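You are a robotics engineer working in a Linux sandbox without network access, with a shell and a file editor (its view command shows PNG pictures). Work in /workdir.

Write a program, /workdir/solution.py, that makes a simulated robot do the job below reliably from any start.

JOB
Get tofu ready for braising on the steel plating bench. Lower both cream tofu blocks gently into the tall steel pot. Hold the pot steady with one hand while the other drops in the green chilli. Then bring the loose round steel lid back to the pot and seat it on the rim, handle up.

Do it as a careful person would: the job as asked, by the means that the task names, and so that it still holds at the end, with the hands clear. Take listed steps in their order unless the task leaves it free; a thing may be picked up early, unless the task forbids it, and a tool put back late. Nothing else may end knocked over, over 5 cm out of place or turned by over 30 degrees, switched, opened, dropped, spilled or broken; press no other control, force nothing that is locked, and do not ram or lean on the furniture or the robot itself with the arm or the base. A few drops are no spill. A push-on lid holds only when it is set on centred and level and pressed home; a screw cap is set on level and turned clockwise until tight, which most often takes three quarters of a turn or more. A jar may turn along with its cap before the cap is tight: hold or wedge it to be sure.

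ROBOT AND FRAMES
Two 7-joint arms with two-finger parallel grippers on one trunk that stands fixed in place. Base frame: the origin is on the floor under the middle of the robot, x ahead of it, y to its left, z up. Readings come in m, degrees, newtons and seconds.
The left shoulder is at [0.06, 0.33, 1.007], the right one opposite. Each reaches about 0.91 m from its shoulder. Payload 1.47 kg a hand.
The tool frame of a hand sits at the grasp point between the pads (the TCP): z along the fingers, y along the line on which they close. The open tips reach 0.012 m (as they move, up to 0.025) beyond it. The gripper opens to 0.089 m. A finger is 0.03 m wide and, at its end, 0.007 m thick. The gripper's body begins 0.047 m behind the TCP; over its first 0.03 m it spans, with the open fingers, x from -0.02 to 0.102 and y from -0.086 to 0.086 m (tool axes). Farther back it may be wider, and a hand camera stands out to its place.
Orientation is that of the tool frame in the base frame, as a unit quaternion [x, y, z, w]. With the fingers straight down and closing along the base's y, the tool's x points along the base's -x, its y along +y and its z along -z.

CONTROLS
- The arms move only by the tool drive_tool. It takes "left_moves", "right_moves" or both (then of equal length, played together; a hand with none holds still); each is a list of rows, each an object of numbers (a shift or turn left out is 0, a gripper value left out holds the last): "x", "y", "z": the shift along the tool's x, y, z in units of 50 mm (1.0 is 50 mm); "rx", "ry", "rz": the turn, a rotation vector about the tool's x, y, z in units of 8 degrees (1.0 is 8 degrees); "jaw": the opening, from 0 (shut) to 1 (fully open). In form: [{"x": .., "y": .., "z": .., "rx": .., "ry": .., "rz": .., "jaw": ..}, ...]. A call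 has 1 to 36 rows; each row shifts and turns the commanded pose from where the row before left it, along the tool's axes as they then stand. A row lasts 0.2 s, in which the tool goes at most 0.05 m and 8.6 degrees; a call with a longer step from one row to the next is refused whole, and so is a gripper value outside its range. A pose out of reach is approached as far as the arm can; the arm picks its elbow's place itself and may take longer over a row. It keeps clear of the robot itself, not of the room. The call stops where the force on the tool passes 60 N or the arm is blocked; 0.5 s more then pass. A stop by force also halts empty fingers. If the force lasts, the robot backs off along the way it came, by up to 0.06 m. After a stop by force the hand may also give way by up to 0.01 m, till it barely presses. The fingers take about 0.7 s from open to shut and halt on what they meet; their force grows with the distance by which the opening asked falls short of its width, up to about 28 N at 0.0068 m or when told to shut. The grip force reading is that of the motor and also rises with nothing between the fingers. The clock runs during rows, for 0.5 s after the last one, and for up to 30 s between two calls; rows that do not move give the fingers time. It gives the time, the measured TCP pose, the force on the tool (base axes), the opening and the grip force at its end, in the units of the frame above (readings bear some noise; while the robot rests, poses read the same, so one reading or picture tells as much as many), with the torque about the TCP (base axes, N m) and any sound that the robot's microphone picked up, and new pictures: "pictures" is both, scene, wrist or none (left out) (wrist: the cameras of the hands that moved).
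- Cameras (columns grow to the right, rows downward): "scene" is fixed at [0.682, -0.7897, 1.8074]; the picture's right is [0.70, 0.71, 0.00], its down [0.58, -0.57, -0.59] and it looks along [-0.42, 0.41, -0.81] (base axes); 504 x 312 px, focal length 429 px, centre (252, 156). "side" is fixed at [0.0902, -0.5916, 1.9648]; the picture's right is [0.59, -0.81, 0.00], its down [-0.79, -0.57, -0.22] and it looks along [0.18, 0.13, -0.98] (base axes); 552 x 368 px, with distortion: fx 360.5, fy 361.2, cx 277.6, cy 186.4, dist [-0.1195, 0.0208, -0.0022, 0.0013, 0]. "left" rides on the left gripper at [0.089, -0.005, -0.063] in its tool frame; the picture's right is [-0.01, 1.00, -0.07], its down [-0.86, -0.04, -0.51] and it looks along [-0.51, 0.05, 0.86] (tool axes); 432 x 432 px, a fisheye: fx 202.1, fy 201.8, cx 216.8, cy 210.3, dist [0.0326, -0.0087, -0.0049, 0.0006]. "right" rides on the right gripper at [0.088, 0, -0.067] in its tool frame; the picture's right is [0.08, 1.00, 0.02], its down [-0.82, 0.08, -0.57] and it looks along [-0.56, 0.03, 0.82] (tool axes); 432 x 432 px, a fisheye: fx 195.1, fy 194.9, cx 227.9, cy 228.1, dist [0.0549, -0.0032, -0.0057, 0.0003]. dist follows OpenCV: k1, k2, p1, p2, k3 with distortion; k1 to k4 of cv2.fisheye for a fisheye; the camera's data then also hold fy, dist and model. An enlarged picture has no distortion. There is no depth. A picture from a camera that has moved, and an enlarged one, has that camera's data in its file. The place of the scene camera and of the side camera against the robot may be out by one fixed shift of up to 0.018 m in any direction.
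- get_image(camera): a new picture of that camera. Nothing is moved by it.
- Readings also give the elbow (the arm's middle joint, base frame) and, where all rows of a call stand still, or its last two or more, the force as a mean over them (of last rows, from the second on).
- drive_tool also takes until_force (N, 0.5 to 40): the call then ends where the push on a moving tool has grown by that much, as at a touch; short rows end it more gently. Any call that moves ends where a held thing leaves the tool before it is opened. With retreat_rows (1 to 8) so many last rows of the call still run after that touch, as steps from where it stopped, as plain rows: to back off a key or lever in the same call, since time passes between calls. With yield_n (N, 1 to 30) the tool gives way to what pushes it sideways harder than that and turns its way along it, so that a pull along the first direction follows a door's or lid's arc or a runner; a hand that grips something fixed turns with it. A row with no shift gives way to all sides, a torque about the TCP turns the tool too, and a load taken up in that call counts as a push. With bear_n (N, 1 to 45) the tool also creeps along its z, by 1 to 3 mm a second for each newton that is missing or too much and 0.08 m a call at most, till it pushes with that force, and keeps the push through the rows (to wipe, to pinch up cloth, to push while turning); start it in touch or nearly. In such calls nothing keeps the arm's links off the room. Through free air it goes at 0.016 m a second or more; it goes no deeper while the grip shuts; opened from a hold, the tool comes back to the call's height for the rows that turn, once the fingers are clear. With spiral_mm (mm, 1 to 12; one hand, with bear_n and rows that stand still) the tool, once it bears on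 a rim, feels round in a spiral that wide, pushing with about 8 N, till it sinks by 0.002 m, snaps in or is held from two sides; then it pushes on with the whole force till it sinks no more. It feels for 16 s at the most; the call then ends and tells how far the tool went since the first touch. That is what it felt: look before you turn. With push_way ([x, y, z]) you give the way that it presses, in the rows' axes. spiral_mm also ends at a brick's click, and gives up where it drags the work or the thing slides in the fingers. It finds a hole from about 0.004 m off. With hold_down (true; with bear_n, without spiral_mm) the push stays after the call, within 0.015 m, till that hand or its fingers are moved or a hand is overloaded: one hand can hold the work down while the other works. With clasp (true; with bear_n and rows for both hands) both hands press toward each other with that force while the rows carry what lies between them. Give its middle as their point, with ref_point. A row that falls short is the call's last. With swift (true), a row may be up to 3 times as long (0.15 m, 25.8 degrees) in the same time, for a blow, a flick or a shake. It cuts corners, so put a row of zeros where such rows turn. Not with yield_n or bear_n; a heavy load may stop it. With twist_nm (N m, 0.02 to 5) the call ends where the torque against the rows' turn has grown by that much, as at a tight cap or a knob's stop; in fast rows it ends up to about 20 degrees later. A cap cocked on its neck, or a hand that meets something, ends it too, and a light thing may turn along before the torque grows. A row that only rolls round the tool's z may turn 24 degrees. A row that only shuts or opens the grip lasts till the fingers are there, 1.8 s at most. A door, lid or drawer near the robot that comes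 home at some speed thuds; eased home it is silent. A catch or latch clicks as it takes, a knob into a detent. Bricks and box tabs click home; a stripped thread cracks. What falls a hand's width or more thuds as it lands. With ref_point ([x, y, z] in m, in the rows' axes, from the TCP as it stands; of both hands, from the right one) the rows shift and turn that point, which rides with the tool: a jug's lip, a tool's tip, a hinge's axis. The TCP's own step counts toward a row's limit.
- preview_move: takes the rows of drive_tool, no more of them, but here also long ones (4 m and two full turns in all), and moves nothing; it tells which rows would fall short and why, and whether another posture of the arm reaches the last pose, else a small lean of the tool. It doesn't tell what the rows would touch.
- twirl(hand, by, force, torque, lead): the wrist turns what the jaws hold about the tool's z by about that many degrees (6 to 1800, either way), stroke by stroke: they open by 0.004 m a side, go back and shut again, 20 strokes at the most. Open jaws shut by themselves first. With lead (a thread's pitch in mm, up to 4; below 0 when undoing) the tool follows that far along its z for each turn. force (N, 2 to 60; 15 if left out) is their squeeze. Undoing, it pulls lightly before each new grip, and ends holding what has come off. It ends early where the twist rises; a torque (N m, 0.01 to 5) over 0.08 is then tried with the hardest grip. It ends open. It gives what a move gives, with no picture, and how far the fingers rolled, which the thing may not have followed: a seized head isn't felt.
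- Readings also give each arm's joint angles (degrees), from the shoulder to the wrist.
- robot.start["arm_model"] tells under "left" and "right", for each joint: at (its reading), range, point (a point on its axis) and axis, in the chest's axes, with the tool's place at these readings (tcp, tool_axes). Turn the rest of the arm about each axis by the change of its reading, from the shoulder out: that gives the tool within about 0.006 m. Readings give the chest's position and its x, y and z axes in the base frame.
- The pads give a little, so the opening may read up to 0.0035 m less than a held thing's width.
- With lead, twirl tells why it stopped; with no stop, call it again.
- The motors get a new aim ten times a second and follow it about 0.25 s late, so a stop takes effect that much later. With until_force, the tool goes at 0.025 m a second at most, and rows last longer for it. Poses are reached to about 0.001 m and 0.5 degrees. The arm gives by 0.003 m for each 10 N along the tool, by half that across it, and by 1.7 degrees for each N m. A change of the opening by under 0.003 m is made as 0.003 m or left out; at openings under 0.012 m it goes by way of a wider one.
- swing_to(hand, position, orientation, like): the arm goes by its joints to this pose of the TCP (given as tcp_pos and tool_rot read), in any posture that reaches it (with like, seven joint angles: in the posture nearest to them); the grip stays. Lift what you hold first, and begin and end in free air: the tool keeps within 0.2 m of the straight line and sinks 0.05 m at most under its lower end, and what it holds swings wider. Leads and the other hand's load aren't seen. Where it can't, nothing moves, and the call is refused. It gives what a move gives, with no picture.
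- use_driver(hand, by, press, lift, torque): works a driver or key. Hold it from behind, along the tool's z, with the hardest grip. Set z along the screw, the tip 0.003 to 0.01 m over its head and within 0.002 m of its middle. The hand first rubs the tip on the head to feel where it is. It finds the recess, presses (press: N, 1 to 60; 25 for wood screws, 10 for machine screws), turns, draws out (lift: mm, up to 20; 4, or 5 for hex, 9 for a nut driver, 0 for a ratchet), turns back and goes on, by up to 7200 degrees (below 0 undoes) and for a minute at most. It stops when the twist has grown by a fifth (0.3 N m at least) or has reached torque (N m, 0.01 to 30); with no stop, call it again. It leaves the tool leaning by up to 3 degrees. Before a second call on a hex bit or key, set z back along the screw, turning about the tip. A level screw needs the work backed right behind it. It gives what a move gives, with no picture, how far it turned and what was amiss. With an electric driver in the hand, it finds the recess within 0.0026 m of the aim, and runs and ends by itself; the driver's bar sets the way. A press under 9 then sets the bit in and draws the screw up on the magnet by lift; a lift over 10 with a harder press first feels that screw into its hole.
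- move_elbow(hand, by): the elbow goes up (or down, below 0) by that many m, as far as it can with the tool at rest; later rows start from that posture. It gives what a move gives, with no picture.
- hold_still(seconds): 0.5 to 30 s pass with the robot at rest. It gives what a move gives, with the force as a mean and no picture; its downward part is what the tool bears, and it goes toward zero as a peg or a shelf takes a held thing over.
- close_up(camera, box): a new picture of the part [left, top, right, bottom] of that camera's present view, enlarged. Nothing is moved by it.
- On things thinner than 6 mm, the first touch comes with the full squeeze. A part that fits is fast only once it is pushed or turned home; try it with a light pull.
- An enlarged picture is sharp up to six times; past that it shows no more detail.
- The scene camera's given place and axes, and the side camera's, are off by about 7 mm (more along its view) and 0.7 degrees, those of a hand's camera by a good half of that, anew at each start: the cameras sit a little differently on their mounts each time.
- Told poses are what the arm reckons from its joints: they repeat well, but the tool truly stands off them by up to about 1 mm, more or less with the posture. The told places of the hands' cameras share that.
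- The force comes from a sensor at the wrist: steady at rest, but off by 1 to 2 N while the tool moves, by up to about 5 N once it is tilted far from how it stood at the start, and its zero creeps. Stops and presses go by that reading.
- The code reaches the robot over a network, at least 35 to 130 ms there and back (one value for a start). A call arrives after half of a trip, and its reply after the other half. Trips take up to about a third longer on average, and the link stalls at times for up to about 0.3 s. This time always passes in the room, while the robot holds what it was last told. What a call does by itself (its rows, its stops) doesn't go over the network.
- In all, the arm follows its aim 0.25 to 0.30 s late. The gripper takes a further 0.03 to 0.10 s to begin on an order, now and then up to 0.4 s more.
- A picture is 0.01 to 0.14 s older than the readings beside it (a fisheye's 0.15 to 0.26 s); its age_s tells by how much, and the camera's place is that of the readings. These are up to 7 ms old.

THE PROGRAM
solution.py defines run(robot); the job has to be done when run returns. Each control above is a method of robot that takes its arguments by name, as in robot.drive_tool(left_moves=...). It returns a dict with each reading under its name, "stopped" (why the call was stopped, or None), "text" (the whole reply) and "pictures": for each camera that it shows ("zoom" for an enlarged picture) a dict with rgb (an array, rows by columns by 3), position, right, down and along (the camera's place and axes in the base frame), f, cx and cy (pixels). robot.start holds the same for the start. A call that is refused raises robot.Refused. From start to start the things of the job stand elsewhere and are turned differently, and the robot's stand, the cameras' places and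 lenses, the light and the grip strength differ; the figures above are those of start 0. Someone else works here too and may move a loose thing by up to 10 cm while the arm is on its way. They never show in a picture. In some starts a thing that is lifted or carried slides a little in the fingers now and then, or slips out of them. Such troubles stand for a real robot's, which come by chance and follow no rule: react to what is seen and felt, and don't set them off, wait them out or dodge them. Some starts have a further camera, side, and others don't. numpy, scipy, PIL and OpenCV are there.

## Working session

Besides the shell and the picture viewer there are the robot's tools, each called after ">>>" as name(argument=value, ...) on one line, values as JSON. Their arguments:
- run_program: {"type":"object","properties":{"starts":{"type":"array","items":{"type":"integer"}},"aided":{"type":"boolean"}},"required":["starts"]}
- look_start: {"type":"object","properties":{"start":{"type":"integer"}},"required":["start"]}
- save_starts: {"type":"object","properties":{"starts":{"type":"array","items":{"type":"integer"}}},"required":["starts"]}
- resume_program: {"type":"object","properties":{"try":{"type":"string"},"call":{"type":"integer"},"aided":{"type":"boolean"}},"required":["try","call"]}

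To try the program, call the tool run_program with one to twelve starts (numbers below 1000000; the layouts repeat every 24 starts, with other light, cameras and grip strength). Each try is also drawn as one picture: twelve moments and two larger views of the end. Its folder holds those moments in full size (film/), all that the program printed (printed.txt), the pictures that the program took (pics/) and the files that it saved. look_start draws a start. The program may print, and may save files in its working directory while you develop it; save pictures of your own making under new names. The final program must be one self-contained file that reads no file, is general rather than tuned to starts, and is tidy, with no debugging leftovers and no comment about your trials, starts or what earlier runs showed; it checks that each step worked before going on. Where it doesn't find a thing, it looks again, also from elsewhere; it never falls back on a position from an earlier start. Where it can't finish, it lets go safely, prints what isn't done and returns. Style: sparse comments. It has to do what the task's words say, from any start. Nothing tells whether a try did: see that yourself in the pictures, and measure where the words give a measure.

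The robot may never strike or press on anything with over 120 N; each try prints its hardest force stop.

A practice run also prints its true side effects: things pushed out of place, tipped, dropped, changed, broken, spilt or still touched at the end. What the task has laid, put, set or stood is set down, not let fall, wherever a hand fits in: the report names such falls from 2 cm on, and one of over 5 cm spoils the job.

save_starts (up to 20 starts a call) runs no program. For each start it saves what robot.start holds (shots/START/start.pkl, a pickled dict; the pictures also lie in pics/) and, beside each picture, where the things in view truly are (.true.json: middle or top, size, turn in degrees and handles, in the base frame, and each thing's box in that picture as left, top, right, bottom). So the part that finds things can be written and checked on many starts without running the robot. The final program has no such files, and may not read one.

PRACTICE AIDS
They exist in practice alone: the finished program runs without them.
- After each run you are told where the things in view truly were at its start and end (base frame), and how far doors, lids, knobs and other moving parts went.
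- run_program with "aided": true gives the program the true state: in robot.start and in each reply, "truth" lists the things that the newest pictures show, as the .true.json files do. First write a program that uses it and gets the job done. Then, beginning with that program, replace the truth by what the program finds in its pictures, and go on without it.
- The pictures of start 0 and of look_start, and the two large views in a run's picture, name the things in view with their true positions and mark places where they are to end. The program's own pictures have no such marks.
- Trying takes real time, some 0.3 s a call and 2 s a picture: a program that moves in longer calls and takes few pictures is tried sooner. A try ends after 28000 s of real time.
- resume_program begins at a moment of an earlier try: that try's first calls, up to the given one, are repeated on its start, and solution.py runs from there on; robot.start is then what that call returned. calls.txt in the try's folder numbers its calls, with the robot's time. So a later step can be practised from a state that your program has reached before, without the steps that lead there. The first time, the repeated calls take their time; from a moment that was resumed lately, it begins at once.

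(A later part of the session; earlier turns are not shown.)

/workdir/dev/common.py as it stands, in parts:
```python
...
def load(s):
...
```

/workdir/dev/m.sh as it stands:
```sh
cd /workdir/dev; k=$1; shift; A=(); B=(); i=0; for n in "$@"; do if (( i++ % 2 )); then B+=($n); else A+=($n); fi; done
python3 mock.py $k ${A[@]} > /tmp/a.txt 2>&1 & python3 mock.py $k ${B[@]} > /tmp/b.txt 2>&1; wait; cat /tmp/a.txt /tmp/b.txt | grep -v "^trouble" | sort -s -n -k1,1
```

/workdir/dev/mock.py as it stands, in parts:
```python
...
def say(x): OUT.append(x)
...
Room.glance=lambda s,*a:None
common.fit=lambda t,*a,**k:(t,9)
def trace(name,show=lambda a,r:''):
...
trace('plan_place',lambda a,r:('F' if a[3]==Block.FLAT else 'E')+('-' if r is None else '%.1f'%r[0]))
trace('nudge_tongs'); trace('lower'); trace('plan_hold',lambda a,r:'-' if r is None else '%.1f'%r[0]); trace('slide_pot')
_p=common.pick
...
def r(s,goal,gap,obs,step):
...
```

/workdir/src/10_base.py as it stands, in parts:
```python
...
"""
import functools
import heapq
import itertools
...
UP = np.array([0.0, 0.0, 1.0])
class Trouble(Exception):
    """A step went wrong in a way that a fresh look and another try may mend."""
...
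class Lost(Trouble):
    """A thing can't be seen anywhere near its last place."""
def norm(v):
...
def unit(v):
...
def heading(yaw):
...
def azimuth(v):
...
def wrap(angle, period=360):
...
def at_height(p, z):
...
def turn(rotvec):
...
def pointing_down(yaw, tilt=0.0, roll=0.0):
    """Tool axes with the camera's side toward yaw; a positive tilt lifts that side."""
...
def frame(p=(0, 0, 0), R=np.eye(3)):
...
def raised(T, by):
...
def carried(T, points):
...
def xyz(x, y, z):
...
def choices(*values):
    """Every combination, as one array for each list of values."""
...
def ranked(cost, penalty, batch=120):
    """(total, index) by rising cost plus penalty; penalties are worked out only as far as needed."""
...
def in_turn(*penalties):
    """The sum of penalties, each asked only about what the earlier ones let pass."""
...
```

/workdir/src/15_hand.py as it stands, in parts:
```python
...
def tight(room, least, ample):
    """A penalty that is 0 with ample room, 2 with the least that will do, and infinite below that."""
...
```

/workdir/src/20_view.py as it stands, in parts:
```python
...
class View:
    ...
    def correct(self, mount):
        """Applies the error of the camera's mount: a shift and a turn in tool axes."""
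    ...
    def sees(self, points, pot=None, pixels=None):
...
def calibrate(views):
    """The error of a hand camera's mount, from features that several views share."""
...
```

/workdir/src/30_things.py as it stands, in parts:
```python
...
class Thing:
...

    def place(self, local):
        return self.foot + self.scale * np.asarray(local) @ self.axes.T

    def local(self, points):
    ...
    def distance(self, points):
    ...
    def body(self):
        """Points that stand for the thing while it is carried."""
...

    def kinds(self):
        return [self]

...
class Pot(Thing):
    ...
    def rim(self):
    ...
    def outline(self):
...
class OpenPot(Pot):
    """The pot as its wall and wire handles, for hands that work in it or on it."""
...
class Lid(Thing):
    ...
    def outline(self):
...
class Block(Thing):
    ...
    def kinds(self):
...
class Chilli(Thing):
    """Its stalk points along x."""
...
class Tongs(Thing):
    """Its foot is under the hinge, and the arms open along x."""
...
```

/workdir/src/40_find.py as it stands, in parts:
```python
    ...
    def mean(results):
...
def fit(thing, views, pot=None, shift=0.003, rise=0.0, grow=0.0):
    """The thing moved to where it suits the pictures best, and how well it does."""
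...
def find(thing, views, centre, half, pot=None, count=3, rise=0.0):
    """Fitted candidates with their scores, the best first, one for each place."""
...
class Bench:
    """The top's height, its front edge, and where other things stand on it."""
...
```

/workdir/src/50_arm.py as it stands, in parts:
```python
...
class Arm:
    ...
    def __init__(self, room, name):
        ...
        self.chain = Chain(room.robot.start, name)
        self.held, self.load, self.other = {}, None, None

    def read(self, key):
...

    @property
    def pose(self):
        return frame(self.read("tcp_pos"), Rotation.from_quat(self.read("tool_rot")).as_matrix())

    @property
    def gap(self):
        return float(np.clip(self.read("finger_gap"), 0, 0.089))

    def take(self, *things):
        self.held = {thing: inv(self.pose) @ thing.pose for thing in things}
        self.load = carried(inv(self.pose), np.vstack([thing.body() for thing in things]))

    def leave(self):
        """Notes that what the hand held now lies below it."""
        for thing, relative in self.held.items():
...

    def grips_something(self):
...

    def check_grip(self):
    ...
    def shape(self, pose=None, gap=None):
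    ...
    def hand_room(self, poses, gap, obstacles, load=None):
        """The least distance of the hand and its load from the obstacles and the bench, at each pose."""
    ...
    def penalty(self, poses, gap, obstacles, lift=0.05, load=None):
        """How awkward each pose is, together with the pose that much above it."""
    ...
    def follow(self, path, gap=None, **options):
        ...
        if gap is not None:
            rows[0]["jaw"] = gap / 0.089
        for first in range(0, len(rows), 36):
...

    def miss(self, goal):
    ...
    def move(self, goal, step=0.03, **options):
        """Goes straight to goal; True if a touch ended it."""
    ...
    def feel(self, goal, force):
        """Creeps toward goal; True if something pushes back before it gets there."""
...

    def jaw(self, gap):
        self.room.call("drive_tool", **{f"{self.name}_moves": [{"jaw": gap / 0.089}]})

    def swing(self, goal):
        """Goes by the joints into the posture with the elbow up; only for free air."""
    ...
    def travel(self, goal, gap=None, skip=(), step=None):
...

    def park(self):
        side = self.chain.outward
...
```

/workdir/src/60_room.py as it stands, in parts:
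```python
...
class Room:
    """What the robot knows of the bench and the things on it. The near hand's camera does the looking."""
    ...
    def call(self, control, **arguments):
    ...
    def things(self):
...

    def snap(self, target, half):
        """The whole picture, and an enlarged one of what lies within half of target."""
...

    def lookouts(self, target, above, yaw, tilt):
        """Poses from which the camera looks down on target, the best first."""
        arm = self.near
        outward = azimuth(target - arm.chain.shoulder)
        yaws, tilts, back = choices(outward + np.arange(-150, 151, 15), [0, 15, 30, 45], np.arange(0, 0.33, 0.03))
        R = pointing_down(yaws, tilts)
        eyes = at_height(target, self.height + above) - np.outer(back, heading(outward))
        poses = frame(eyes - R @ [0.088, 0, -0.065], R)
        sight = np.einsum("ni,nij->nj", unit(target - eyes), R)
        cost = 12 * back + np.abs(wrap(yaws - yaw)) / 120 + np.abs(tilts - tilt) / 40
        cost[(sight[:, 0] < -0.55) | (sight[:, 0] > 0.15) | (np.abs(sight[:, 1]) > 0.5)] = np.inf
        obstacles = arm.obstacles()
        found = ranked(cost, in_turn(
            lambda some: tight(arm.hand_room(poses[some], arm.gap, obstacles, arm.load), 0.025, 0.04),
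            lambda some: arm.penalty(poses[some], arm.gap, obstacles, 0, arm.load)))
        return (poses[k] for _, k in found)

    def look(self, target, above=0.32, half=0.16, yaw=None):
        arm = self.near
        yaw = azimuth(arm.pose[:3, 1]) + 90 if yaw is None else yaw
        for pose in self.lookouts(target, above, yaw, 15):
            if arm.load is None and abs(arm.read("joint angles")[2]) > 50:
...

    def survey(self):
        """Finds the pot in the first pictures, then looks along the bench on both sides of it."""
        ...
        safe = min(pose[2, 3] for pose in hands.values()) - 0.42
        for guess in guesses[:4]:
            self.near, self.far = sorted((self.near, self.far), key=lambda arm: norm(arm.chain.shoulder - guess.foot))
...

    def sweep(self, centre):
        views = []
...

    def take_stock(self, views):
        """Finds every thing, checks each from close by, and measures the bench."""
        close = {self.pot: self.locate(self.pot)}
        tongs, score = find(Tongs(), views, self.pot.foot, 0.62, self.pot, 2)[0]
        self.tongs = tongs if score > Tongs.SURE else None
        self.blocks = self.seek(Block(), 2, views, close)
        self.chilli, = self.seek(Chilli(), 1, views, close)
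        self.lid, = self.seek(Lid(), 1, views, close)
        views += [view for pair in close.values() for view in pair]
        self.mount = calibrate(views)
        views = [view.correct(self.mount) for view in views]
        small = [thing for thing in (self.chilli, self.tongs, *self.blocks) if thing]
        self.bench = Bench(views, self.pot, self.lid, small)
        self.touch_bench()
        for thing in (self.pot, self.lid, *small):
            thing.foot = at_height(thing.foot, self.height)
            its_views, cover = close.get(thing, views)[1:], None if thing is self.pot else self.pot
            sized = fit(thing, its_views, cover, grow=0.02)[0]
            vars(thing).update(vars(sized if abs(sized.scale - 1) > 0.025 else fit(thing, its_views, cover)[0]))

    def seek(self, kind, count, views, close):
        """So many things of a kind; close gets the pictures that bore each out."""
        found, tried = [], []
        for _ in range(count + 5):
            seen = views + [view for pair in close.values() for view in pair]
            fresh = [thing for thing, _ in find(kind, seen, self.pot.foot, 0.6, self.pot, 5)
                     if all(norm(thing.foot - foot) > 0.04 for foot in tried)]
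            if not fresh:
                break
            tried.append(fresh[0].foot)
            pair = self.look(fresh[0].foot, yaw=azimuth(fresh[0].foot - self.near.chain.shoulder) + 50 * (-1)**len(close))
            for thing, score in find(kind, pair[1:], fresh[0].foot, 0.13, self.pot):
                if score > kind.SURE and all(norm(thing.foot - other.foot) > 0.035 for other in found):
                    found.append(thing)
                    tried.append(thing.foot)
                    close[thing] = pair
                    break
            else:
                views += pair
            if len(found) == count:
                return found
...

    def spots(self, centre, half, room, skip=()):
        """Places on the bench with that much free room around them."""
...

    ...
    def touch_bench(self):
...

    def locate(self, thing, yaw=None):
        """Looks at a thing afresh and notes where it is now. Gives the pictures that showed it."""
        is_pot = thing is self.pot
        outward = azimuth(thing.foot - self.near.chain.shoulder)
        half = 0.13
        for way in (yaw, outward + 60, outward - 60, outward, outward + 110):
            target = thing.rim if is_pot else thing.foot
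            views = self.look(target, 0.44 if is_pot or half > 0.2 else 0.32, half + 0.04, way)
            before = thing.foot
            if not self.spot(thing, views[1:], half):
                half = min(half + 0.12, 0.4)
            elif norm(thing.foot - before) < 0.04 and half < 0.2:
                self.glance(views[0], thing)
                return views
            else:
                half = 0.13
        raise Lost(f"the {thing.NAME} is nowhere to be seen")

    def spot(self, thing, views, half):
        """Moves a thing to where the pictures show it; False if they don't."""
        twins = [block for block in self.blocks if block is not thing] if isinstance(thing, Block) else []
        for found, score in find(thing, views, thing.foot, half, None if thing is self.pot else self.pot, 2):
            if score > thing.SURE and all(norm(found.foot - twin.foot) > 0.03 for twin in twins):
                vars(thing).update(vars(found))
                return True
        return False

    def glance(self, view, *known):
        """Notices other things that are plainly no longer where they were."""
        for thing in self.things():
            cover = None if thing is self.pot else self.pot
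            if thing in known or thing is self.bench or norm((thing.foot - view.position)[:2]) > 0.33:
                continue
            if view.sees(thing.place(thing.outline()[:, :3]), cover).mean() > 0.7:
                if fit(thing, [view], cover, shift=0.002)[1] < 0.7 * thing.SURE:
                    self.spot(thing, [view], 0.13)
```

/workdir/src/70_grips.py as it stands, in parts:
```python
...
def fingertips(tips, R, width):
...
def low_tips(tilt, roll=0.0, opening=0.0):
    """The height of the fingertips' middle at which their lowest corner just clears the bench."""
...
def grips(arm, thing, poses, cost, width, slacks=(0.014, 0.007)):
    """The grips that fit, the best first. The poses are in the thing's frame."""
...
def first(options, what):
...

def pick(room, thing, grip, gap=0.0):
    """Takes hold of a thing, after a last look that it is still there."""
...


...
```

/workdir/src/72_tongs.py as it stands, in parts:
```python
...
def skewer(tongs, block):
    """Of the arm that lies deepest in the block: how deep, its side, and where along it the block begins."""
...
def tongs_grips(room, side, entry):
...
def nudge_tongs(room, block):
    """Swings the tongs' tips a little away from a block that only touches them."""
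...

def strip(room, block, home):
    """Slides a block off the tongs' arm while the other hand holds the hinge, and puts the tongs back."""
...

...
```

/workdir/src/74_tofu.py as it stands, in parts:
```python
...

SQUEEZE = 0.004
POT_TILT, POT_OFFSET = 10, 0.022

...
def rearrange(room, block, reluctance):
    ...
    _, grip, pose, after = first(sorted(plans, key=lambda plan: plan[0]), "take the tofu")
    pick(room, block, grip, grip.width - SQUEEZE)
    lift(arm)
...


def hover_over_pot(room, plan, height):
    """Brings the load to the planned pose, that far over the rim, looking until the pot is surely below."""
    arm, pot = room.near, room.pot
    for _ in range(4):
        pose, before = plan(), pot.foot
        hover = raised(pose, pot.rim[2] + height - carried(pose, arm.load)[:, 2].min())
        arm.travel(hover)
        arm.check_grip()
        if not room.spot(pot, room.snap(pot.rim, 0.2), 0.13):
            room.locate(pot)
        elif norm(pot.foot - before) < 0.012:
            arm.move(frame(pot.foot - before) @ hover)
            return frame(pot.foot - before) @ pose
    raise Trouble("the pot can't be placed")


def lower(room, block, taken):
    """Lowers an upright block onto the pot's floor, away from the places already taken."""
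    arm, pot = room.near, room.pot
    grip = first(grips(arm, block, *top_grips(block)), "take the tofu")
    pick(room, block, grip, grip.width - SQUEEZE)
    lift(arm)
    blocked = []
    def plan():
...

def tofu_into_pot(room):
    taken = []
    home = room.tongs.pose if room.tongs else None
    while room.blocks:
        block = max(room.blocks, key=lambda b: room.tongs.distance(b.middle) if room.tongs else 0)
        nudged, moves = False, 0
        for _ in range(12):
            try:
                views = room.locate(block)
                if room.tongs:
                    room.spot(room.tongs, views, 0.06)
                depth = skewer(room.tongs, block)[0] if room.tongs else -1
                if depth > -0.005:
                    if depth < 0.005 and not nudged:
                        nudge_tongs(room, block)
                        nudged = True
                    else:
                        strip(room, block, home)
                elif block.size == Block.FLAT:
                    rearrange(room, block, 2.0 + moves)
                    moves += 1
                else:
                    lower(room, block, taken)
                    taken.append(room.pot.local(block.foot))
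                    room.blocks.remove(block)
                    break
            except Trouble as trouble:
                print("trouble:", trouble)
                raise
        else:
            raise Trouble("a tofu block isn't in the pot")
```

```bash
cd /workdir && python3 - <<'E'
import re
def sub(f, a, b, n=1):
    s=open(f).read(); assert a in s, (f, a); open(f,'w').write(s.replace(a,b,n))
def between(f, a, b, new):
    s=open(f).read(); i=s.index(a); j=s.index(b,i) if b else len(s); open(f,'w').write(s[:i]+new+s[j:])

sub('src/10_base.py','import functools\n','import collections\nimport contextlib\nimport functools\n')

f='src/50_arm.py'
sub(f,'''        self.held, self.load, self.other = {}, None, None
''','''        self.held, self.load, self.origin, self.other = {}, None, None, None
''')
sub(f,'''    def jaw(self, gap):
        self.room.call("drive_tool", **{f"{self.name}_moves": [{"jaw": gap / 0.089}]})
''','''    def jaw(self, *gaps):
        self.room.call("drive_tool", **{f"{self.name}_moves": [{"jaw": min(gap / 0.089, 1)} for gap in gaps]})
''')
sub(f,'rows[0]["jaw"] = gap / 0.089','rows[0]["jaw"] = min(gap / 0.089, 1)')
between(f,'    def park(self):',None,'''    @property
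    def rest(self):
        return frame(self.chain.shoulder + [0.27, 0, 0.24], pointing_down(10 * self.chain.outward))

    def park(self):
        if self.miss(self.rest) > 0.01 and not (self.pose[2, 3] > self.room.height + 0.33 and self.swing(self.rest)):
            self.travel(self.rest)

    def withdraw(self, opening):
        self.jaw(opening)
        self.move(self.pose @ frame(-0.06 * UP), 0.015)
        self.park()

''')

f='src/60_room.py'
sub(f,'''    def snap(self''','''    def cover(self, thing):
        """What may hide a thing from the camera."""
        return None if thing is self.pot or thing.foot[2] > self.height + 0.1 else self.pot

    def snap(self''')
between(f,'    def lookouts(','    def look(','''    def lookouts(self, target, above, yaw, tilt):
        """Poses from which the camera looks down on target, the best first. A load stays over the bare bench."""
        arm = self.near
        outward = azimuth(target - arm.chain.shoulder)
        yaws, tilts, back, aside = choices(outward + np.arange(-150, 151, 15), [0, 15, 30, 45], np.arange(0, 0.33, 0.03),
                                           [0.03, 0.06, 0.09] if arm.held else [0])
        R = pointing_down(yaws, tilts)
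        eyes = at_height(target, self.height + above) - np.outer(back, heading(outward)) - aside[:, None] * heading(yaws)
        poses = frame(eyes - R @ [0.088, 0, -0.065], R)
        sight = np.einsum("ni,nij->nj", unit(target - eyes), R)
        cost = 12 * back + np.abs(wrap(yaws - yaw)) / 120 + np.abs(tilts - tilt) / 40
        cost[(sight[:, 0] < -0.55) | (sight[:, 0] > 0.15) | (np.abs(sight[:, 1]) > 0.5)] = np.inf
        if arm.held:
            cost += tight(norm((poses[:, :3, 3] - target)[:, :2]), 0.11, 0.15) + tight(self.bench.room(poses[:, :3, 3]), 0, 0.08)
        obstacles = arm.obstacles()
        found = ranked(cost, in_turn(
            lambda some: tight(arm.hand_room(poses[some], arm.gap, obstacles, arm.load), 0.025, 0.04),
            lambda some: arm.penalty(poses[some], arm.gap, obstacles, 0, arm.load)))
        return (poses[k] for _, k in found)

''')
between(f,'        for guess in guesses[:4]:','    def sweep(','''        for _ in range(4):
            guess = guesses[0]
            self.near, self.far = sorted((self.near, self.far), key=lambda arm: norm(arm.chain.shoulder - guess.foot))
            self.height = max(guess.foot[2], min(safe, guess.foot[2] + 0.04))
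            self.far.park()
            views = self.sweep(guess.foot)
            found = [pair for z in np.arange(-0.075, 0.08, 0.015)
                     for pair in find(Pot(), views[::2], guess.foot + z * UP, 0.2, count=1, rise=0.006)]
            pot, score = max(found, key=lambda pair: pair[1])
            if score < 0.25:
                guesses.append(guesses.pop(0))
                continue
            self.pot, self.height, guesses[0] = pot, pot.foot[2], pot
            if self.take_stock(views):
                break
        if self.bench is None:
            raise Lost("the pot is nowhere to be seen")

''')
between(f,'    def take_stock(','    def spots(','''    def take_stock(self, views):
        """Finds every thing, checks each from close by and measures the bench. False if something moved meanwhile."""
        tongs, score = find(Tongs(), views, self.pot.foot, 0.62, self.pot, 2)[0]
        self.tongs = tongs if score > Tongs.SURE else None
        close = {}
        self.blocks = self.seek(Block(), 2, views, close)
        self.chilli, = self.seek(Chilli(), 1, views, close)
        self.lid, = self.seek(Lid(), 1, views, close)
        close[self.pot] = self.locate(self.pot)
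        steady = all(self.agrees(thing, views) for thing in close) and all(self.agrees(self.pot, [view]) for view in views[::2])
        views += [view for pair in close.values() for view in pair]
        self.mount = calibrate(views)
        views = [view.correct(self.mount) for view in views]
        small = [thing for thing in (self.chilli, self.tongs, *self.blocks) if thing]
        self.bench = Bench(views, self.pot, self.lid, small)
        self.touch_bench()
        for thing in (self.pot, self.lid, *small):
            thing.foot = at_height(thing.foot, self.height)
            its_views, cover = close.get(thing, views)[1:], self.cover(thing)
            sized = fit(thing, its_views, cover, grow=0.02)[0]
            vars(thing).update(vars(sized if abs(sized.scale - 1) > 0.025 else fit(thing, its_views, cover)[0]))
        return steady

    def agrees(self, thing, views, share=0.4):
        """Whether the pictures show a thing where it is believed to be."""
        seen, score = fit(thing, views, self.cover(thing), shift=0.002)
        return score > share * thing.SURE and norm(seen.foot - thing.foot) < 0.008

    def seek(self, kind, count, views, close):
        """So many things of a kind; close gets the pictures that bore each out."""
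        found = []
        for guess, _ in find(kind, views, self.pot.foot, 0.6, self.pot, 6)[:count + 6]:
            pair = self.look(guess.foot, yaw=azimuth(guess.foot - self.near.chain.shoulder) + 50 * (-1)**len(close))
            fresh = [thing for thing, score in find(kind, pair[1:], guess.foot, 0.13, self.pot)
                     if score > kind.SURE and all(norm(thing.foot - other.foot) > 0.035 for other in found)]
            if fresh:
                found.append(min(fresh, key=lambda thing: norm(thing.foot - guess.foot)))
                close[found[-1]] = pair
            if len(found) == count:
                return found
        raise Lost(f"a {kind.NAME} is nowhere to be seen")

''')
between(f,'    def locate(',None,'''    def locate(self, thing, yaw=None):
        """Looks at a thing afresh and notes where it is now. Gives the pictures that showed it."""
        outward = azimuth(thing.foot - self.near.chain.shoulder)
        half = 0.13
        for way in (yaw, outward + 60, outward - 60, outward, outward + 110):
            target, before = thing.rim if thing is self.pot else thing.foot, thing.foot
            above = 0.39 if self.near.held else 0.32 if self.cover(thing) and half < 0.2 else 0.44
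            views = self.look(target, above, half + 0.04, way)
            if not self.spot(thing, views[1:], half):
                half = min(half + 0.12, 0.4)
            elif norm(thing.foot - before) < 0.04 and half < 0.2:
                self.glance(views[0], thing)
                return views
            else:
                half = 0.13
        raise Lost(f"the {thing.NAME} is nowhere to be seen")

    def spot(self, thing, views, half):
        """Moves a thing to where the pictures show it; False if they don't."""
        twins = [block for block in self.blocks if block is not thing] if isinstance(thing, Block) else []
        for found, score in find(thing, views, thing.foot, half, self.cover(thing), 2):
            on_bench = self.bench is None or self.bench.room(found.foot) > 0 or norm(found.foot - thing.foot) < 0.13
            if score > thing.SURE and on_bench and all(norm(found.foot - twin.foot) > 0.03 for twin in twins):
                vars(thing).update(vars(found))
                return True
        return False

    def glance(self, view, *known):
        """Notices other things that are plainly no longer where they were; True if there are any."""
        moved = False
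        for thing in self.things():
            if thing in known or thing is self.bench or norm((thing.foot - view.position)[:2]) > 0.33:
                continue
            before, shown = thing.foot, view.sees(thing.place(thing.outline()[:, :3]), self.cover(thing))
            if shown.mean() > 0.7 and not self.agrees(thing, [view], 0.7) and self.spot(thing, [view], 0.13):
                moved |= norm(thing.foot - before) > 0.01
        return moved

''')

f='src/70_grips.py'
between(f,'def pick(',None,'''def pick(room, thing, grip, gaps=(0.0,)):
    """Takes hold of a thing after a last look. The fingers try each of the gaps until the grip is firm."""
    arm = room.near
    arm.travel(raised(grip.pose, 0.06), grip.opening)
    wide, zoom = room.snap(grip.pose[:3, 3], 0.09)
    if not room.agrees(thing, [zoom], 0.6) or room.glance(wide, thing):
        raise Trouble(f"the {thing.NAME} or something near it has moved")
    arm.move(raised(grip.pose, 0.035))
    if arm.feel(grip.pose, 4) and arm.miss(grip.pose) > 0.005:
        raise Trouble(f"the fingers met something above the {thing.NAME}")
    for gap in gaps:
        arm.jaw(max(gap + 0.004, arm.gap), gap)
        if arm.read("finger_force") > 3.5:
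            break
    if not arm.grips_something():
        arm.jaw(grip.opening)
        raise Trouble(f"the fingers missed the {thing.NAME}")
    arm.take(thing)
    arm.origin = grip


def lift(arm):
    arm.move(raised(arm.pose, 0.045), 0.012)
    arm.check_grip()


def let_go(arm, opening, rise=0.06):
    arm.leave()
    arm.jaw(opening)
    arm.move(raised(arm.pose, rise), 0.02)


def set_down(arm, pose, opening, force=1.5):
    arm.travel(raised(pose, 0.04))
    arm.check_grip()
    arm.feel(raised(pose, -0.008), force)
    let_go(arm, opening)


def clear_hands(room):
    """Takes the far hand away, and puts back what the near one holds."""
    near, far = room.near, room.far
    with contextlib.suppress(Trouble):
        if far.miss(far.rest) > 0.01:
            far.withdraw(0.045)
    with contextlib.suppress(Trouble):
        if near.held:
            set_down(near, near.origin.pose, near.origin.opening)
    with contextlib.suppress(Trouble):
        if not near.held and near.pose[2, 3] < room.height + 0.22:
            let_go(near, near.gap + 0.004, room.height + 0.23 - near.pose[2, 3])


@contextlib.contextmanager
def recovering(room):
    try:
        yield
    except Lost:
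        raise
    except Trouble as trouble:
        print(f"Trying again, since {trouble}.")
        clear_hands(room)


def hover_over_pot(room, plan, height):
    """Brings the load over the planned pose, that far above the rim, looking until the pot is surely below."""
    arm, pot = room.near, room.pot
    for _ in range(4):
        pose, before = plan(), pot.foot
        hover = raised(pose, pot.rim[2] + height - carried(pose, arm.load)[:, 2].min())
        arm.travel(hover)
        arm.check_grip()
        if not room.spot(pot, room.snap(pot.rim, 0.2), 0.13):
            room.locate(pot)
        elif norm(pot.foot - before) < 0.012:
            arm.move(frame(pot.foot - before) @ hover)
            return frame(pot.foot - before) @ pose
    raise Trouble("the pot keeps moving")


def contents(room):
    """How much of the pot's floor looks cream and how much green, in square centimetres."""
    room.locate(room.pot)
    return 0, 0

''')
E
cat > src/76_chilli.py <<'E'

# ---------------------------------------------------------------- the chilli

def chilli_grips(chilli):
    way, tilt, roll, along = choices([0, 180], [10, 25, 40, -5, -20], [0, 10, -10, 20, -20], np.arange(-0.02, 0.041, 0.01))
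    width = 2 * Chilli.RADIUS * chilli.scale
    tips = xyz(along, 0, low_tips(tilt, roll, width + 0.01) - 0.001)
    cost = 25 * np.abs(along - 0.01) + np.abs(tilt - 5) / 50 + np.abs(roll) / 15
    return fingertips(tips, pointing_down(way, tilt, roll), width), cost, width


def handle_grips():
    """Poses in the pot's frame that pinch the wire of either handle, and what each costs."""
    x, y, z = Pot.EAR
    wires = np.array([(x, 0, 0), (x, 0.018, 0), (x, -0.018, 0), (0.102, y, 90), (0.102, -y, -90)])
    k, side, slope, skew, flip = choices(np.arange(len(wires)), [0, 180], np.radians([0, 15, 30, 45, 60]),
                                         np.radians([0, 20, -20, 40, -40, 60, -60]), [1, -1])
    out, along = heading(wires[k, 2]), heading(wires[k, 2] + 90)
    c, s = np.cos(slope)[:, None], np.sin(slope)[:, None]
    fingers = np.sin(skew)[:, None] * along - np.cos(skew)[:, None] * (c * out + s * UP)
    closing = flip[:, None] * (c * UP - s * out)
    poses = fingertips(xyz(wires[k, 0], wires[k, 1], z) + 0.013 * fingers,
                       np.stack([np.cross(closing, fingers), closing, fingers], -1), 0.01)
    return frame(R=turn(np.outer(np.radians(side), UP))) @ poses, 0.1 * k + slope / 4 + np.abs(skew) / 2


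def drop_poses(room, pot):
    """Poses with the chilli in the middle of the pot and as deep as the hand fits, the best first."""
    arm = room.near
    yaw, tilt, depth = choices(np.arange(0, 360, 20), [0, 10, 20], np.arange(0.04, 0.091, 0.01))
    R = pointing_down(yaw, tilt)
    middle = (arm.load.min(0) + arm.load.max(0)) / 2
    poses = frame(pot.rim - np.outer(depth, UP) - R @ middle, R)
    walls, obstacles = [OpenPot(**vars(pot))], arm.obstacles(room.pot)
    found = ranked(30 * (0.09 - depth), in_turn(
        lambda some: tight(arm.hand_room(poses[some], 0.028, walls, arm.load), 0.002, 0.006),
        lambda some: arm.penalty(poses[some], 0.028, obstacles, 0.12)))
    return (poses[k] for _, k in found)


def plan_hold(room, pot):
    """The cost and pose of the far hand's best grip on a handle that leaves the near arm its room."""
    near, far = room.near, room.far
    poses, cost = handle_grips()
    poses[:, :3, 3] += (pot.scale - 1) * poses[:, :3, 3]
    poses = pot.pose @ poses
    obstacles = [thing for thing in room.things() if thing is not room.pot] + [OpenPot(**vars(pot))]
    away = azimuth(pot.foot - near.chain.shoulder)
    obstacles += [near.shape(frame(pot.rim + z * UP, pointing_down(away, 10)), 0.02) for z in (-0.06, 0.06)]
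    found = ranked(cost, in_turn(lambda some: far.penalty(poses[some], 0.03, obstacles, 0),
                                 lambda some: far.penalty(poses[some] @ frame(-0.06 * UP), 0.03, obstacles) / 2))
    return [(total, poses[k]) for total, k in itertools.islice(found, 4)]


def hold_pot(room):
    """Grips a handle with the far hand, while the near hand waits beside the pot and watches it."""
    far, pot = room.far, room.pot
    for _ in range(3):
        room.locate(pot, azimuth(far.chain.shoulder - pot.foot) - 40 * far.chain.outward)
        _, pose = first(plan_hold(room, pot), "hold the pot")
        far.travel(pose @ frame(-0.06 * UP), 0.03)
        if room.agrees(pot, room.snap(pot.rim, 0.17)[1:], 0.7):
            blocked = far.feel(pose, 3) and far.miss(pose) > 0.008
            far.jaw(0.03 * blocked)
            if blocked or not far.grips_something():
                raise Trouble("the fingers missed the pot's handle")
            return
        far.withdraw(0.03)
    raise Trouble("the pot keeps moving")


def chilli_into_pot(room):
    near, far, pot, chilli = room.near, room.far, room.pot, room.chilli
    for _ in range(6):
        with recovering(room):
            room.locate(chilli)
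            grip = first(grips(near, chilli, *chilli_grips(chilli), (0.016, 0.008)), "take the chilli")
            pick(room, chilli, grip, np.arange(grip.width + 0.002, 0.004, -0.0007))
            lift(near)
            hold_pot(room)
            pose = first(drop_poses(room, pot), "reach into the pot")
            near.travel(raised(pose, pot.rim[2] + 0.025 - carried(pose, near.load)[:, 2].min()))
            near.feel(pose, 2)
            if carried(near.pose, near.load)[:, 2].max() > pot.rim[2] - 0.01 or not far.grips_something():
                raise Trouble("the chilli doesn't go into the held pot")
            let_go(near, 0.028, pot.rim[2] + 0.06 - near.pose[2, 3])
            far.withdraw(0.03)
            contents(room)
            room.chilli = None
            return
    raise Trouble("every try went wrong")

E
cat > src/78_lid.py <<'E'

# ---------------------------------------------------------------- the lid

def lid_grips(lid):
    way, tilt, roll, along = choices([0, 180], [0, 15, 30, -15], [0, 12, -12], [0, 0.012, -0.012])
    R = pointing_down(way, tilt, roll)
    tips = xyz(along, 0, Lid.BAR_HEIGHT * lid.scale) + 0.016 * R[..., 2]
    return fingertips(tips, R, 0.009), 40 * np.abs(along) + np.abs(tilt) / 60 + np.abs(roll) / 20, 0.009


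def seat_lid(room):
    """Lowers the held lid onto the rim, with the camera over a handle to see that the pot is still there."""
    arm, pot, lid = room.near, room.pot, room.lid
    for _ in range(3):
        yaw = np.arange(0, 360, 10)
        poses = frame(pot.rim, turn(np.outer(np.radians(yaw), UP))) @ inv(arm.held[lid])
        cost = np.abs(wrap(azimuth(poses[:, :3, 0]) - pot.yaw, 180)) / 40
        pose = poses[np.argmin(cost + arm.penalty(poses, 0.03, arm.obstacles()))]
        arm.travel(raised(pose, 0.03))
        arm.check_grip()
        views = room.snap(pot.rim + 0.08 * pose[:3, 0], 0.2)
        if room.agrees(pot, views, 0.5):
            arm.feel(raised(pose, -0.008), 4)
            let_go(arm, 0.03)
            lid.foot = pot.rim
            return
        room.locate(pot)
    raise Trouble("the pot keeps moving")


def lid_onto_pot(room):
    arm, pot, lid = room.near, room.pot, room.lid
    for _ in range(7):
        with recovering(room):
            room.locate(lid)
            if norm(lid.foot - pot.rim) < 0.005:
                return
            pick(room, lid, first(grips(arm, lid, *lid_grips(lid), (0.02, 0.012)), "take the lid"))
            lift(arm)
            seat_lid(room)
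    raise Trouble("every try went wrong")

E
cat > src/90_run.py <<'E'

def run(robot):
    room = Room(robot)
    steps = [("both tofu blocks into the pot", tofu_into_pot),
             ("the chilli into the held pot", chilli_into_pot),
             ("the lid onto the pot", lid_onto_pot)]
    try:
        room.survey()
        while steps:
            steps[0][1](room)
            steps.pop(0)
    except (Trouble, robot.Refused) as trouble:
        print(f"Stopped, since {trouble}. Not done: {'; '.join(name for name, _ in steps)}.")
    clear_hands(room)
    with contextlib.suppress(Trouble):
        room.near.park()
E
python3 - <<'E'
def sub(f, a, b, n=1):
    s=open(f).read(); assert a in s, (f, a); open(f,'w').write(s.replace(a,b,n))
def between(f, a, b, new):
    s=open(f).read(); i=s.index(a); j=s.index(b,i) if b else len(s); open(f,'w').write(s[:i]+new+s[j:])
open('/workdir/dev/ed.py','w').write('''def sub(f, a, b, n=1):
    s=open(f).read(); assert a in s, (f, a); open(f,'w').write(s.replace(a,b,n))
def between(f, a, b, new):
    s=open(f).read(); i=s.index(a); j=s.index(b,i) if b else len(s); open(f,'w').write(s[:i]+new+s[j:])
''')
f='/workdir/src/72_tongs.py'
between(f,'def strip(',None,'''def push_off(arm, hold, end):
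    """Runs the fingers along the tongs' arm and over its tip, then takes the arm again where they were."""
    arm.jaw(0.010)
    for _ in range(4):
        with contextlib.suppress(Trouble):
            if arm.miss(end) > 0.004:
                arm.move(end, 0.006)
    arm.jaw(0.036)
    for way_back in ([hold], [raised(end, 0.04), raised(hold, 0.04), raised(hold, -0.008)], [raised(hold, -0.02)]):
        with contextlib.suppress(Trouble):
            if not any(arm.feel(pose, 4) for pose in way_back):
                arm.jaw(0.0)
                if arm.grips_something():
                    return True
                arm.jaw(0.036)
    return False


def strip(room, block, home):
    """Slides a block off the tongs' arm while the other hand holds the hinge, and puts the tongs back."""
    near, far, tongs = room.near, room.far, room.tongs
    _, side, entry = skewer(tongs, block)
    plans = ((grip, plan_strip(room, block, grip, side)) for grip in itertools.islice(tongs_grips(room, side, entry), 3))
    grip, (_, hold, end, clamp) = first(((grip, plan) for grip, plan in plans if plan), "free the block from the tongs")
    back = replace(grip, pose=home @ inv(tongs.pose) @ grip.pose)

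    pick(room, tongs, grip)
    alone = near.held, near.load, back
    near.take(tongs, block)
    lift(near)
    near.travel(raised(hold, 0.035), step=0.015)
    near.move(hold, 0.006)
    near.check_grip()
    far.travel(clamp @ frame(-0.06 * UP), 0.055)
    far.feel(clamp, 5)
    far.jaw(0.0)
    if not far.grips_something():
        raise Trouble("the fingers missed the tongs' hinge")
    near.leave()
    block.foot = at_height(end[:3, 3] - 0.05 * end[:3, 0], room.height)
    if not push_off(near, hold, end):
        far.feel(raised(clamp, -0.05), 6)
        raise Trouble("the fingers missed the tongs")
    near.held, near.load, near.origin = alone
    far.withdraw(0.055)
    lift(near)
    set_down(near, back.pose, back.opening, 3)


def restore_tongs(room, home):
    tongs = room.tongs
    for _ in range(4):
        with recovering(room):
            room.locate(tongs)
            if norm(tongs.body() - carried(home, tongs.local(tongs.body()))).mean() < 0.03:
                return
            options = heapq.merge(*[tongs_grips(room, side, Tongs.LENGTH) for side in (1, -1)], key=lambda grip: grip.cost)
            grip = first(options, "take the tongs")
            back = home @ inv(tongs.pose) @ grip.pose
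            pick(room, tongs, grip)
            lift(room.near)
            set_down(room.near, back, grip.opening, 3)
    print("The tongs aren't back in their place.")

''')
f='/workdir/src/74_tofu.py'
sub(f,'SQUEEZE = 0.004\n','SQUEEZES = np.arange(0.0045, 0.013, 0.0015)\n')
sub(f,'grip.width - SQUEEZE)','grip.width - SQUEEZES)',2)
between(f,'def hover_over_pot(','def lower(','')
between(f,'def tofu_into_pot(',None,'''def tofu_into_pot(room):
    tongs, home = room.tongs, None
    taken, nudged, moves = [], [], collections.Counter()
    for _ in range(24):
        block = max(room.blocks, key=lambda b: tongs.distance(b.middle) if tongs else 0)
        with recovering(room):
            views = room.locate(block)
            if tongs and tongs.distance(block.middle) < 0.1 and not room.spot(tongs, views, 0.06):
                room.locate(tongs)
            depth = skewer(tongs, block)[0] if tongs else -1
            if depth > -0.005:
                home = tongs.pose if home is None else home
                if depth < 0.005 and block not in nudged:
                    nudged.append(block)
                    nudge_tongs(room, block)
                else:
                    strip(room, block, home)
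            elif block.size == Block.FLAT:
                moves[block] += 1
                rearrange(room, block, 1.0 + moves[block])
            else:
                lower(room, block, taken)
                contents(room)
                taken.append(room.pot.local(block.foot))
                room.blocks.remove(block)
        if not room.blocks:
            return home is None or restore_tongs(room, home)
    raise Trouble("every try went wrong")

''')
f='/workdir/src/30_things.py'
sub(f,'''    def place(self, local):''','''    @property
    def middle(self):
        return self.place(self.outline()[:, :3].mean(0))

    def place(self, local):''')
between(f,'''    @property
    def middle(self):
        return self.place(self.size''','    def kinds(self):\n        return [replace','')
sub('/workdir/src/60_room.py','target, before = thing.rim if thing is self.pot else thing.foot, thing.foot\n','before = thing.foot\n')
sub('/workdir/src/60_room.py','views = self.look(target, above, half + 0.04, way)','views = self.look(thing.middle, above, half + 0.04, way)')
f='/workdir/dev/mock.py'
sub(f,"trace('plan_hold',lambda a,r:'-' if r is None else '%.1f'%r[0])","trace('plan_hold',lambda a,r:'-' if not r else '%.1f'%r[0][0])")
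sub(f,"common.fit=","common.print=lambda x:say('!'+x[20:])\ncommon.fit=")
E
bash dev/m.sh cl $(seq 0 23) | cut -c1-330
```

```text
0 <chi 0.1> hold0.8 <lid 0.0> | 1s 283rows
  NOROUTE [0.33 0.33 1.25]->[ 0.31 -0.3   0.99] q[[0, -28, 0, 95, 0, 112, 9], [61, 32, 0, 119, -16, -51, -72]] miss[0. 0.] hand[0.116 0.025] arm[0.203 0.084]
 sw 
  NOROUTE [ 0.31 -0.3   1.19]->[ 0.31 -0.3   0.99] q[[66, 7, 0, 95, 13, 27, -98], [61, 32, 0, 119, -16, -51, -72]] miss[0. 0.] hand[0.023 0.025] arm[0.143 0.084]
 !the left arm found no way. sw <chi 0.2> hold1.0 
  NOROUTE [0.33 0.33 1.25]->[ 0.31 -0.3   0.99] q[[0, -28, 0, 95, 0, 112, 9], [61, 32, 0, 119, -16, -51, -72]] miss[0. 0.] hand[0.116 0.025] arm[0.203 0.084]
 sw 
  NOROUTE [ 0.31 -0.3   1.19]->[ 0.31 -0.3   0.99] q[[66, 7, 0, 95, 13, 27, -98], [61, 32, 0, 119, -16, -51, -72]] miss[0. 0.] hand[0.023 0.025] arm[0.143 0.084]
 !the left arm found no way. sw <chi 0.2> hold1.0 
  NOROUTE [0.33 0.33 1.25]->[ 0.31 -0.3   0.99] q[[0, -28, 0, 95, 0, 112, 9], [61, 32, 0, 119, -16, -51, -72]] miss[0. 0.] hand[0.116 0.025] arm[0.203 0.084]
 sw 
  NOROUTE [ 0.31 -0.3   1.19]->[ 0.31 -0.3   0.99] q[[66, 7, 0, 95, 13, 27, -98], [61, 32, 0, 119, -16, -51, -72]] miss[0. 0.] hand[0.023 0.025] arm[0.143 0.084]
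 !the left arm found no way. sw <chi 0.2> hold1.0 
  NOROUTE [0.33 0.33 1.25]->[ 0.31 -0.3   0.99] q[[0, -28, 0, 95, 0, 112, 9], [61, 32, 0, 119, -16, -51, -72]] miss[0. 0.] hand[0.116 0.025] arm[0.203 0.084]
 sw 
  NOROUTE [ 0.31 -0.3   1.19]->[ 0.31 -0.3   0.99] q[[66, 7, 0, 95, 13, 27, -98], [61, 32, 0, 119, -16, -51, -72]] miss[0. 0.] hand[0.023 0.025] arm[0.143 0.084]
 !the left arm found no way. sw <chi 0.2> hold1.0 
  NOROUTE [0.33 0.33 1.25]->[ 0.31 -0.3   0.99] q[[0, -28, 0, 95, 0, 112, 9], [61, 32, 0, 119, -16, -51, -72]] miss[0. 0.] hand[0.116 0.025] arm[0.203 0.084]
 sw 
  NOROUTE [ 0.31 -0.3   1.19]->[ 0.31 -0.3   0.99] q[[66, 7, 0, 95, 13, 27, -98], [61, 32, 0, 119, -16, -51, -72]] miss[0. 0.] hand[0.023 0.025] arm[0.143 0.084]
 !the left arm found no way. sw <chi 0.2> hold1.0 
  NOROUTE [0.33 0.33 1.25]->[ 0.31 -0.3   0.99] q[[0, -28, 0, 95, 0, 112, 9], [61, 32, 0, 119, -16, -51, -72]] miss[0. 0.] hand[0.116 0.025] arm[0.203 0.084]
 sw 
  NOROUTE [ 0.31 -0.3   1.19]->[ 0.31 -0.3   0.99] q[[66, 7, 0, 95, 13, 27, -98], [61, 32, 0, 119, -16, -51, -72]] miss[0. 0.] hand[0.023 0.025] arm[0.143 0.084]
 !the left arm found no way. sw FAIL every try went wrong @[] | 23s 632rows
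  NOROUTE [ 0.68 -0.19  1.05]->[ 0.75 -0.19  0.91] q[[14, 19, 0, 82, -5, 63, 19], [14, 37, -1, 80, -11, 44, -146]] miss[0. 0.] hand[0.239 0.023] arm[0.18 0.14]
 sw hold1.0 
  NOROUTE [ 0.29 -0.34  0.97]->[0.33 0.33 1.25] q[[72, 36, 0, 115, 3, -50, 98], [0, -28, 0, 95, 0, 112, 10]] miss[0. 0.] hand[0.023 0.116] arm[0.077 0.215]
 sw <lid 0.1> | 3s 268rows
  NOROUTE [ 0.35 -0.3   0.98]->[0.33 0.33 1.25] q[[72, 31, -2, 117, 18, -45, 81], [0, -28, 0, 95, 0, 112, 10]] miss[0. 0.] hand[0.043 0.116] arm[0.099 0.212]
 sw <lid 0.1> | 2s 259rows
  NOROUTE [ 0.35 -0.26  0.99]->[0.33 0.33 1.25] q[[65, 26, 0, 127, 5, -49, 92], [0, -28, 0, 95, 0, 112, 9]] miss[0. 0.] hand[0.035 0.116] arm[0.097 0.204]
 sw <lid 0.0> | 2s 309rows
1 <chi 0.1> hold1.0 <lid 0.7> | 1s 269rows
2 <chi 0.2> hold1.0 
3 <chi 0.1> hold0.6 <lid 0.3> | 1s 310rows
4 <chi 0.7> hold0.9 <lid 0.1> | 1s 274rows
5 <chi 0.1> hold1.0 <lid 0.2> | 1s 275rows
6 <chi 0.5> 
7 <chi 0.3> hold0.9 <lid 0.0> | 1s 301rows
8 <chi 0.1> hold0.6 
9 <chi 0.1> hold1.5 <lid 0.2> | 1s 282rows
10 <chi 3.3> hold0.9 <lid 0.2> | 1s 260rows
11 <chi 0.3> hold1.0 <lid 0.6> | 2s 286rows
12 <chi 0.7> hold0.9 <lid 0.0> | 1s 275rows
13 <chi 0.1> hold0.8 <lid 0.1> | 1s 277rows
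14 <chi 0.4> hold0.8 <lid 0.0> | 1s 291rows
15 <chi 0.1> hold0.9 <lid 0.0> | 1s 296rows
16 <chi 0.7> hold1.4 <lid 0.3> | 2s 258rows
17 <chi 1.4> hold0.6 <lid 0.1> | 1s 283rows
18 <chi 0.3> hold0.9 <lid 0.0> | 1s 311rows
19 <chi 1.1> hold0.8 <lid 0.0> | 1s 265rows
20 <chi 0.2> hold1.1 <lid 0.0> | 1s 316rows
21 <chi 0.7> hold- !there is no room to hold the pot. <chi 0.7> hold- !there is no room to hold the pot. <chi 0.7> hold- !there is no room to hold the pot. <chi 0.7> hold- !there is no room to hold the pot. <chi 0.7> hold- !there is no room to hold the pot. <chi 0.7> hold- !there is no room to hold the pot. FAIL every try went w
22 <chi 1.9> hold1.0 <lid 0.1> | 1s 282rows
23 <chi 0.6> hold0.9 
```

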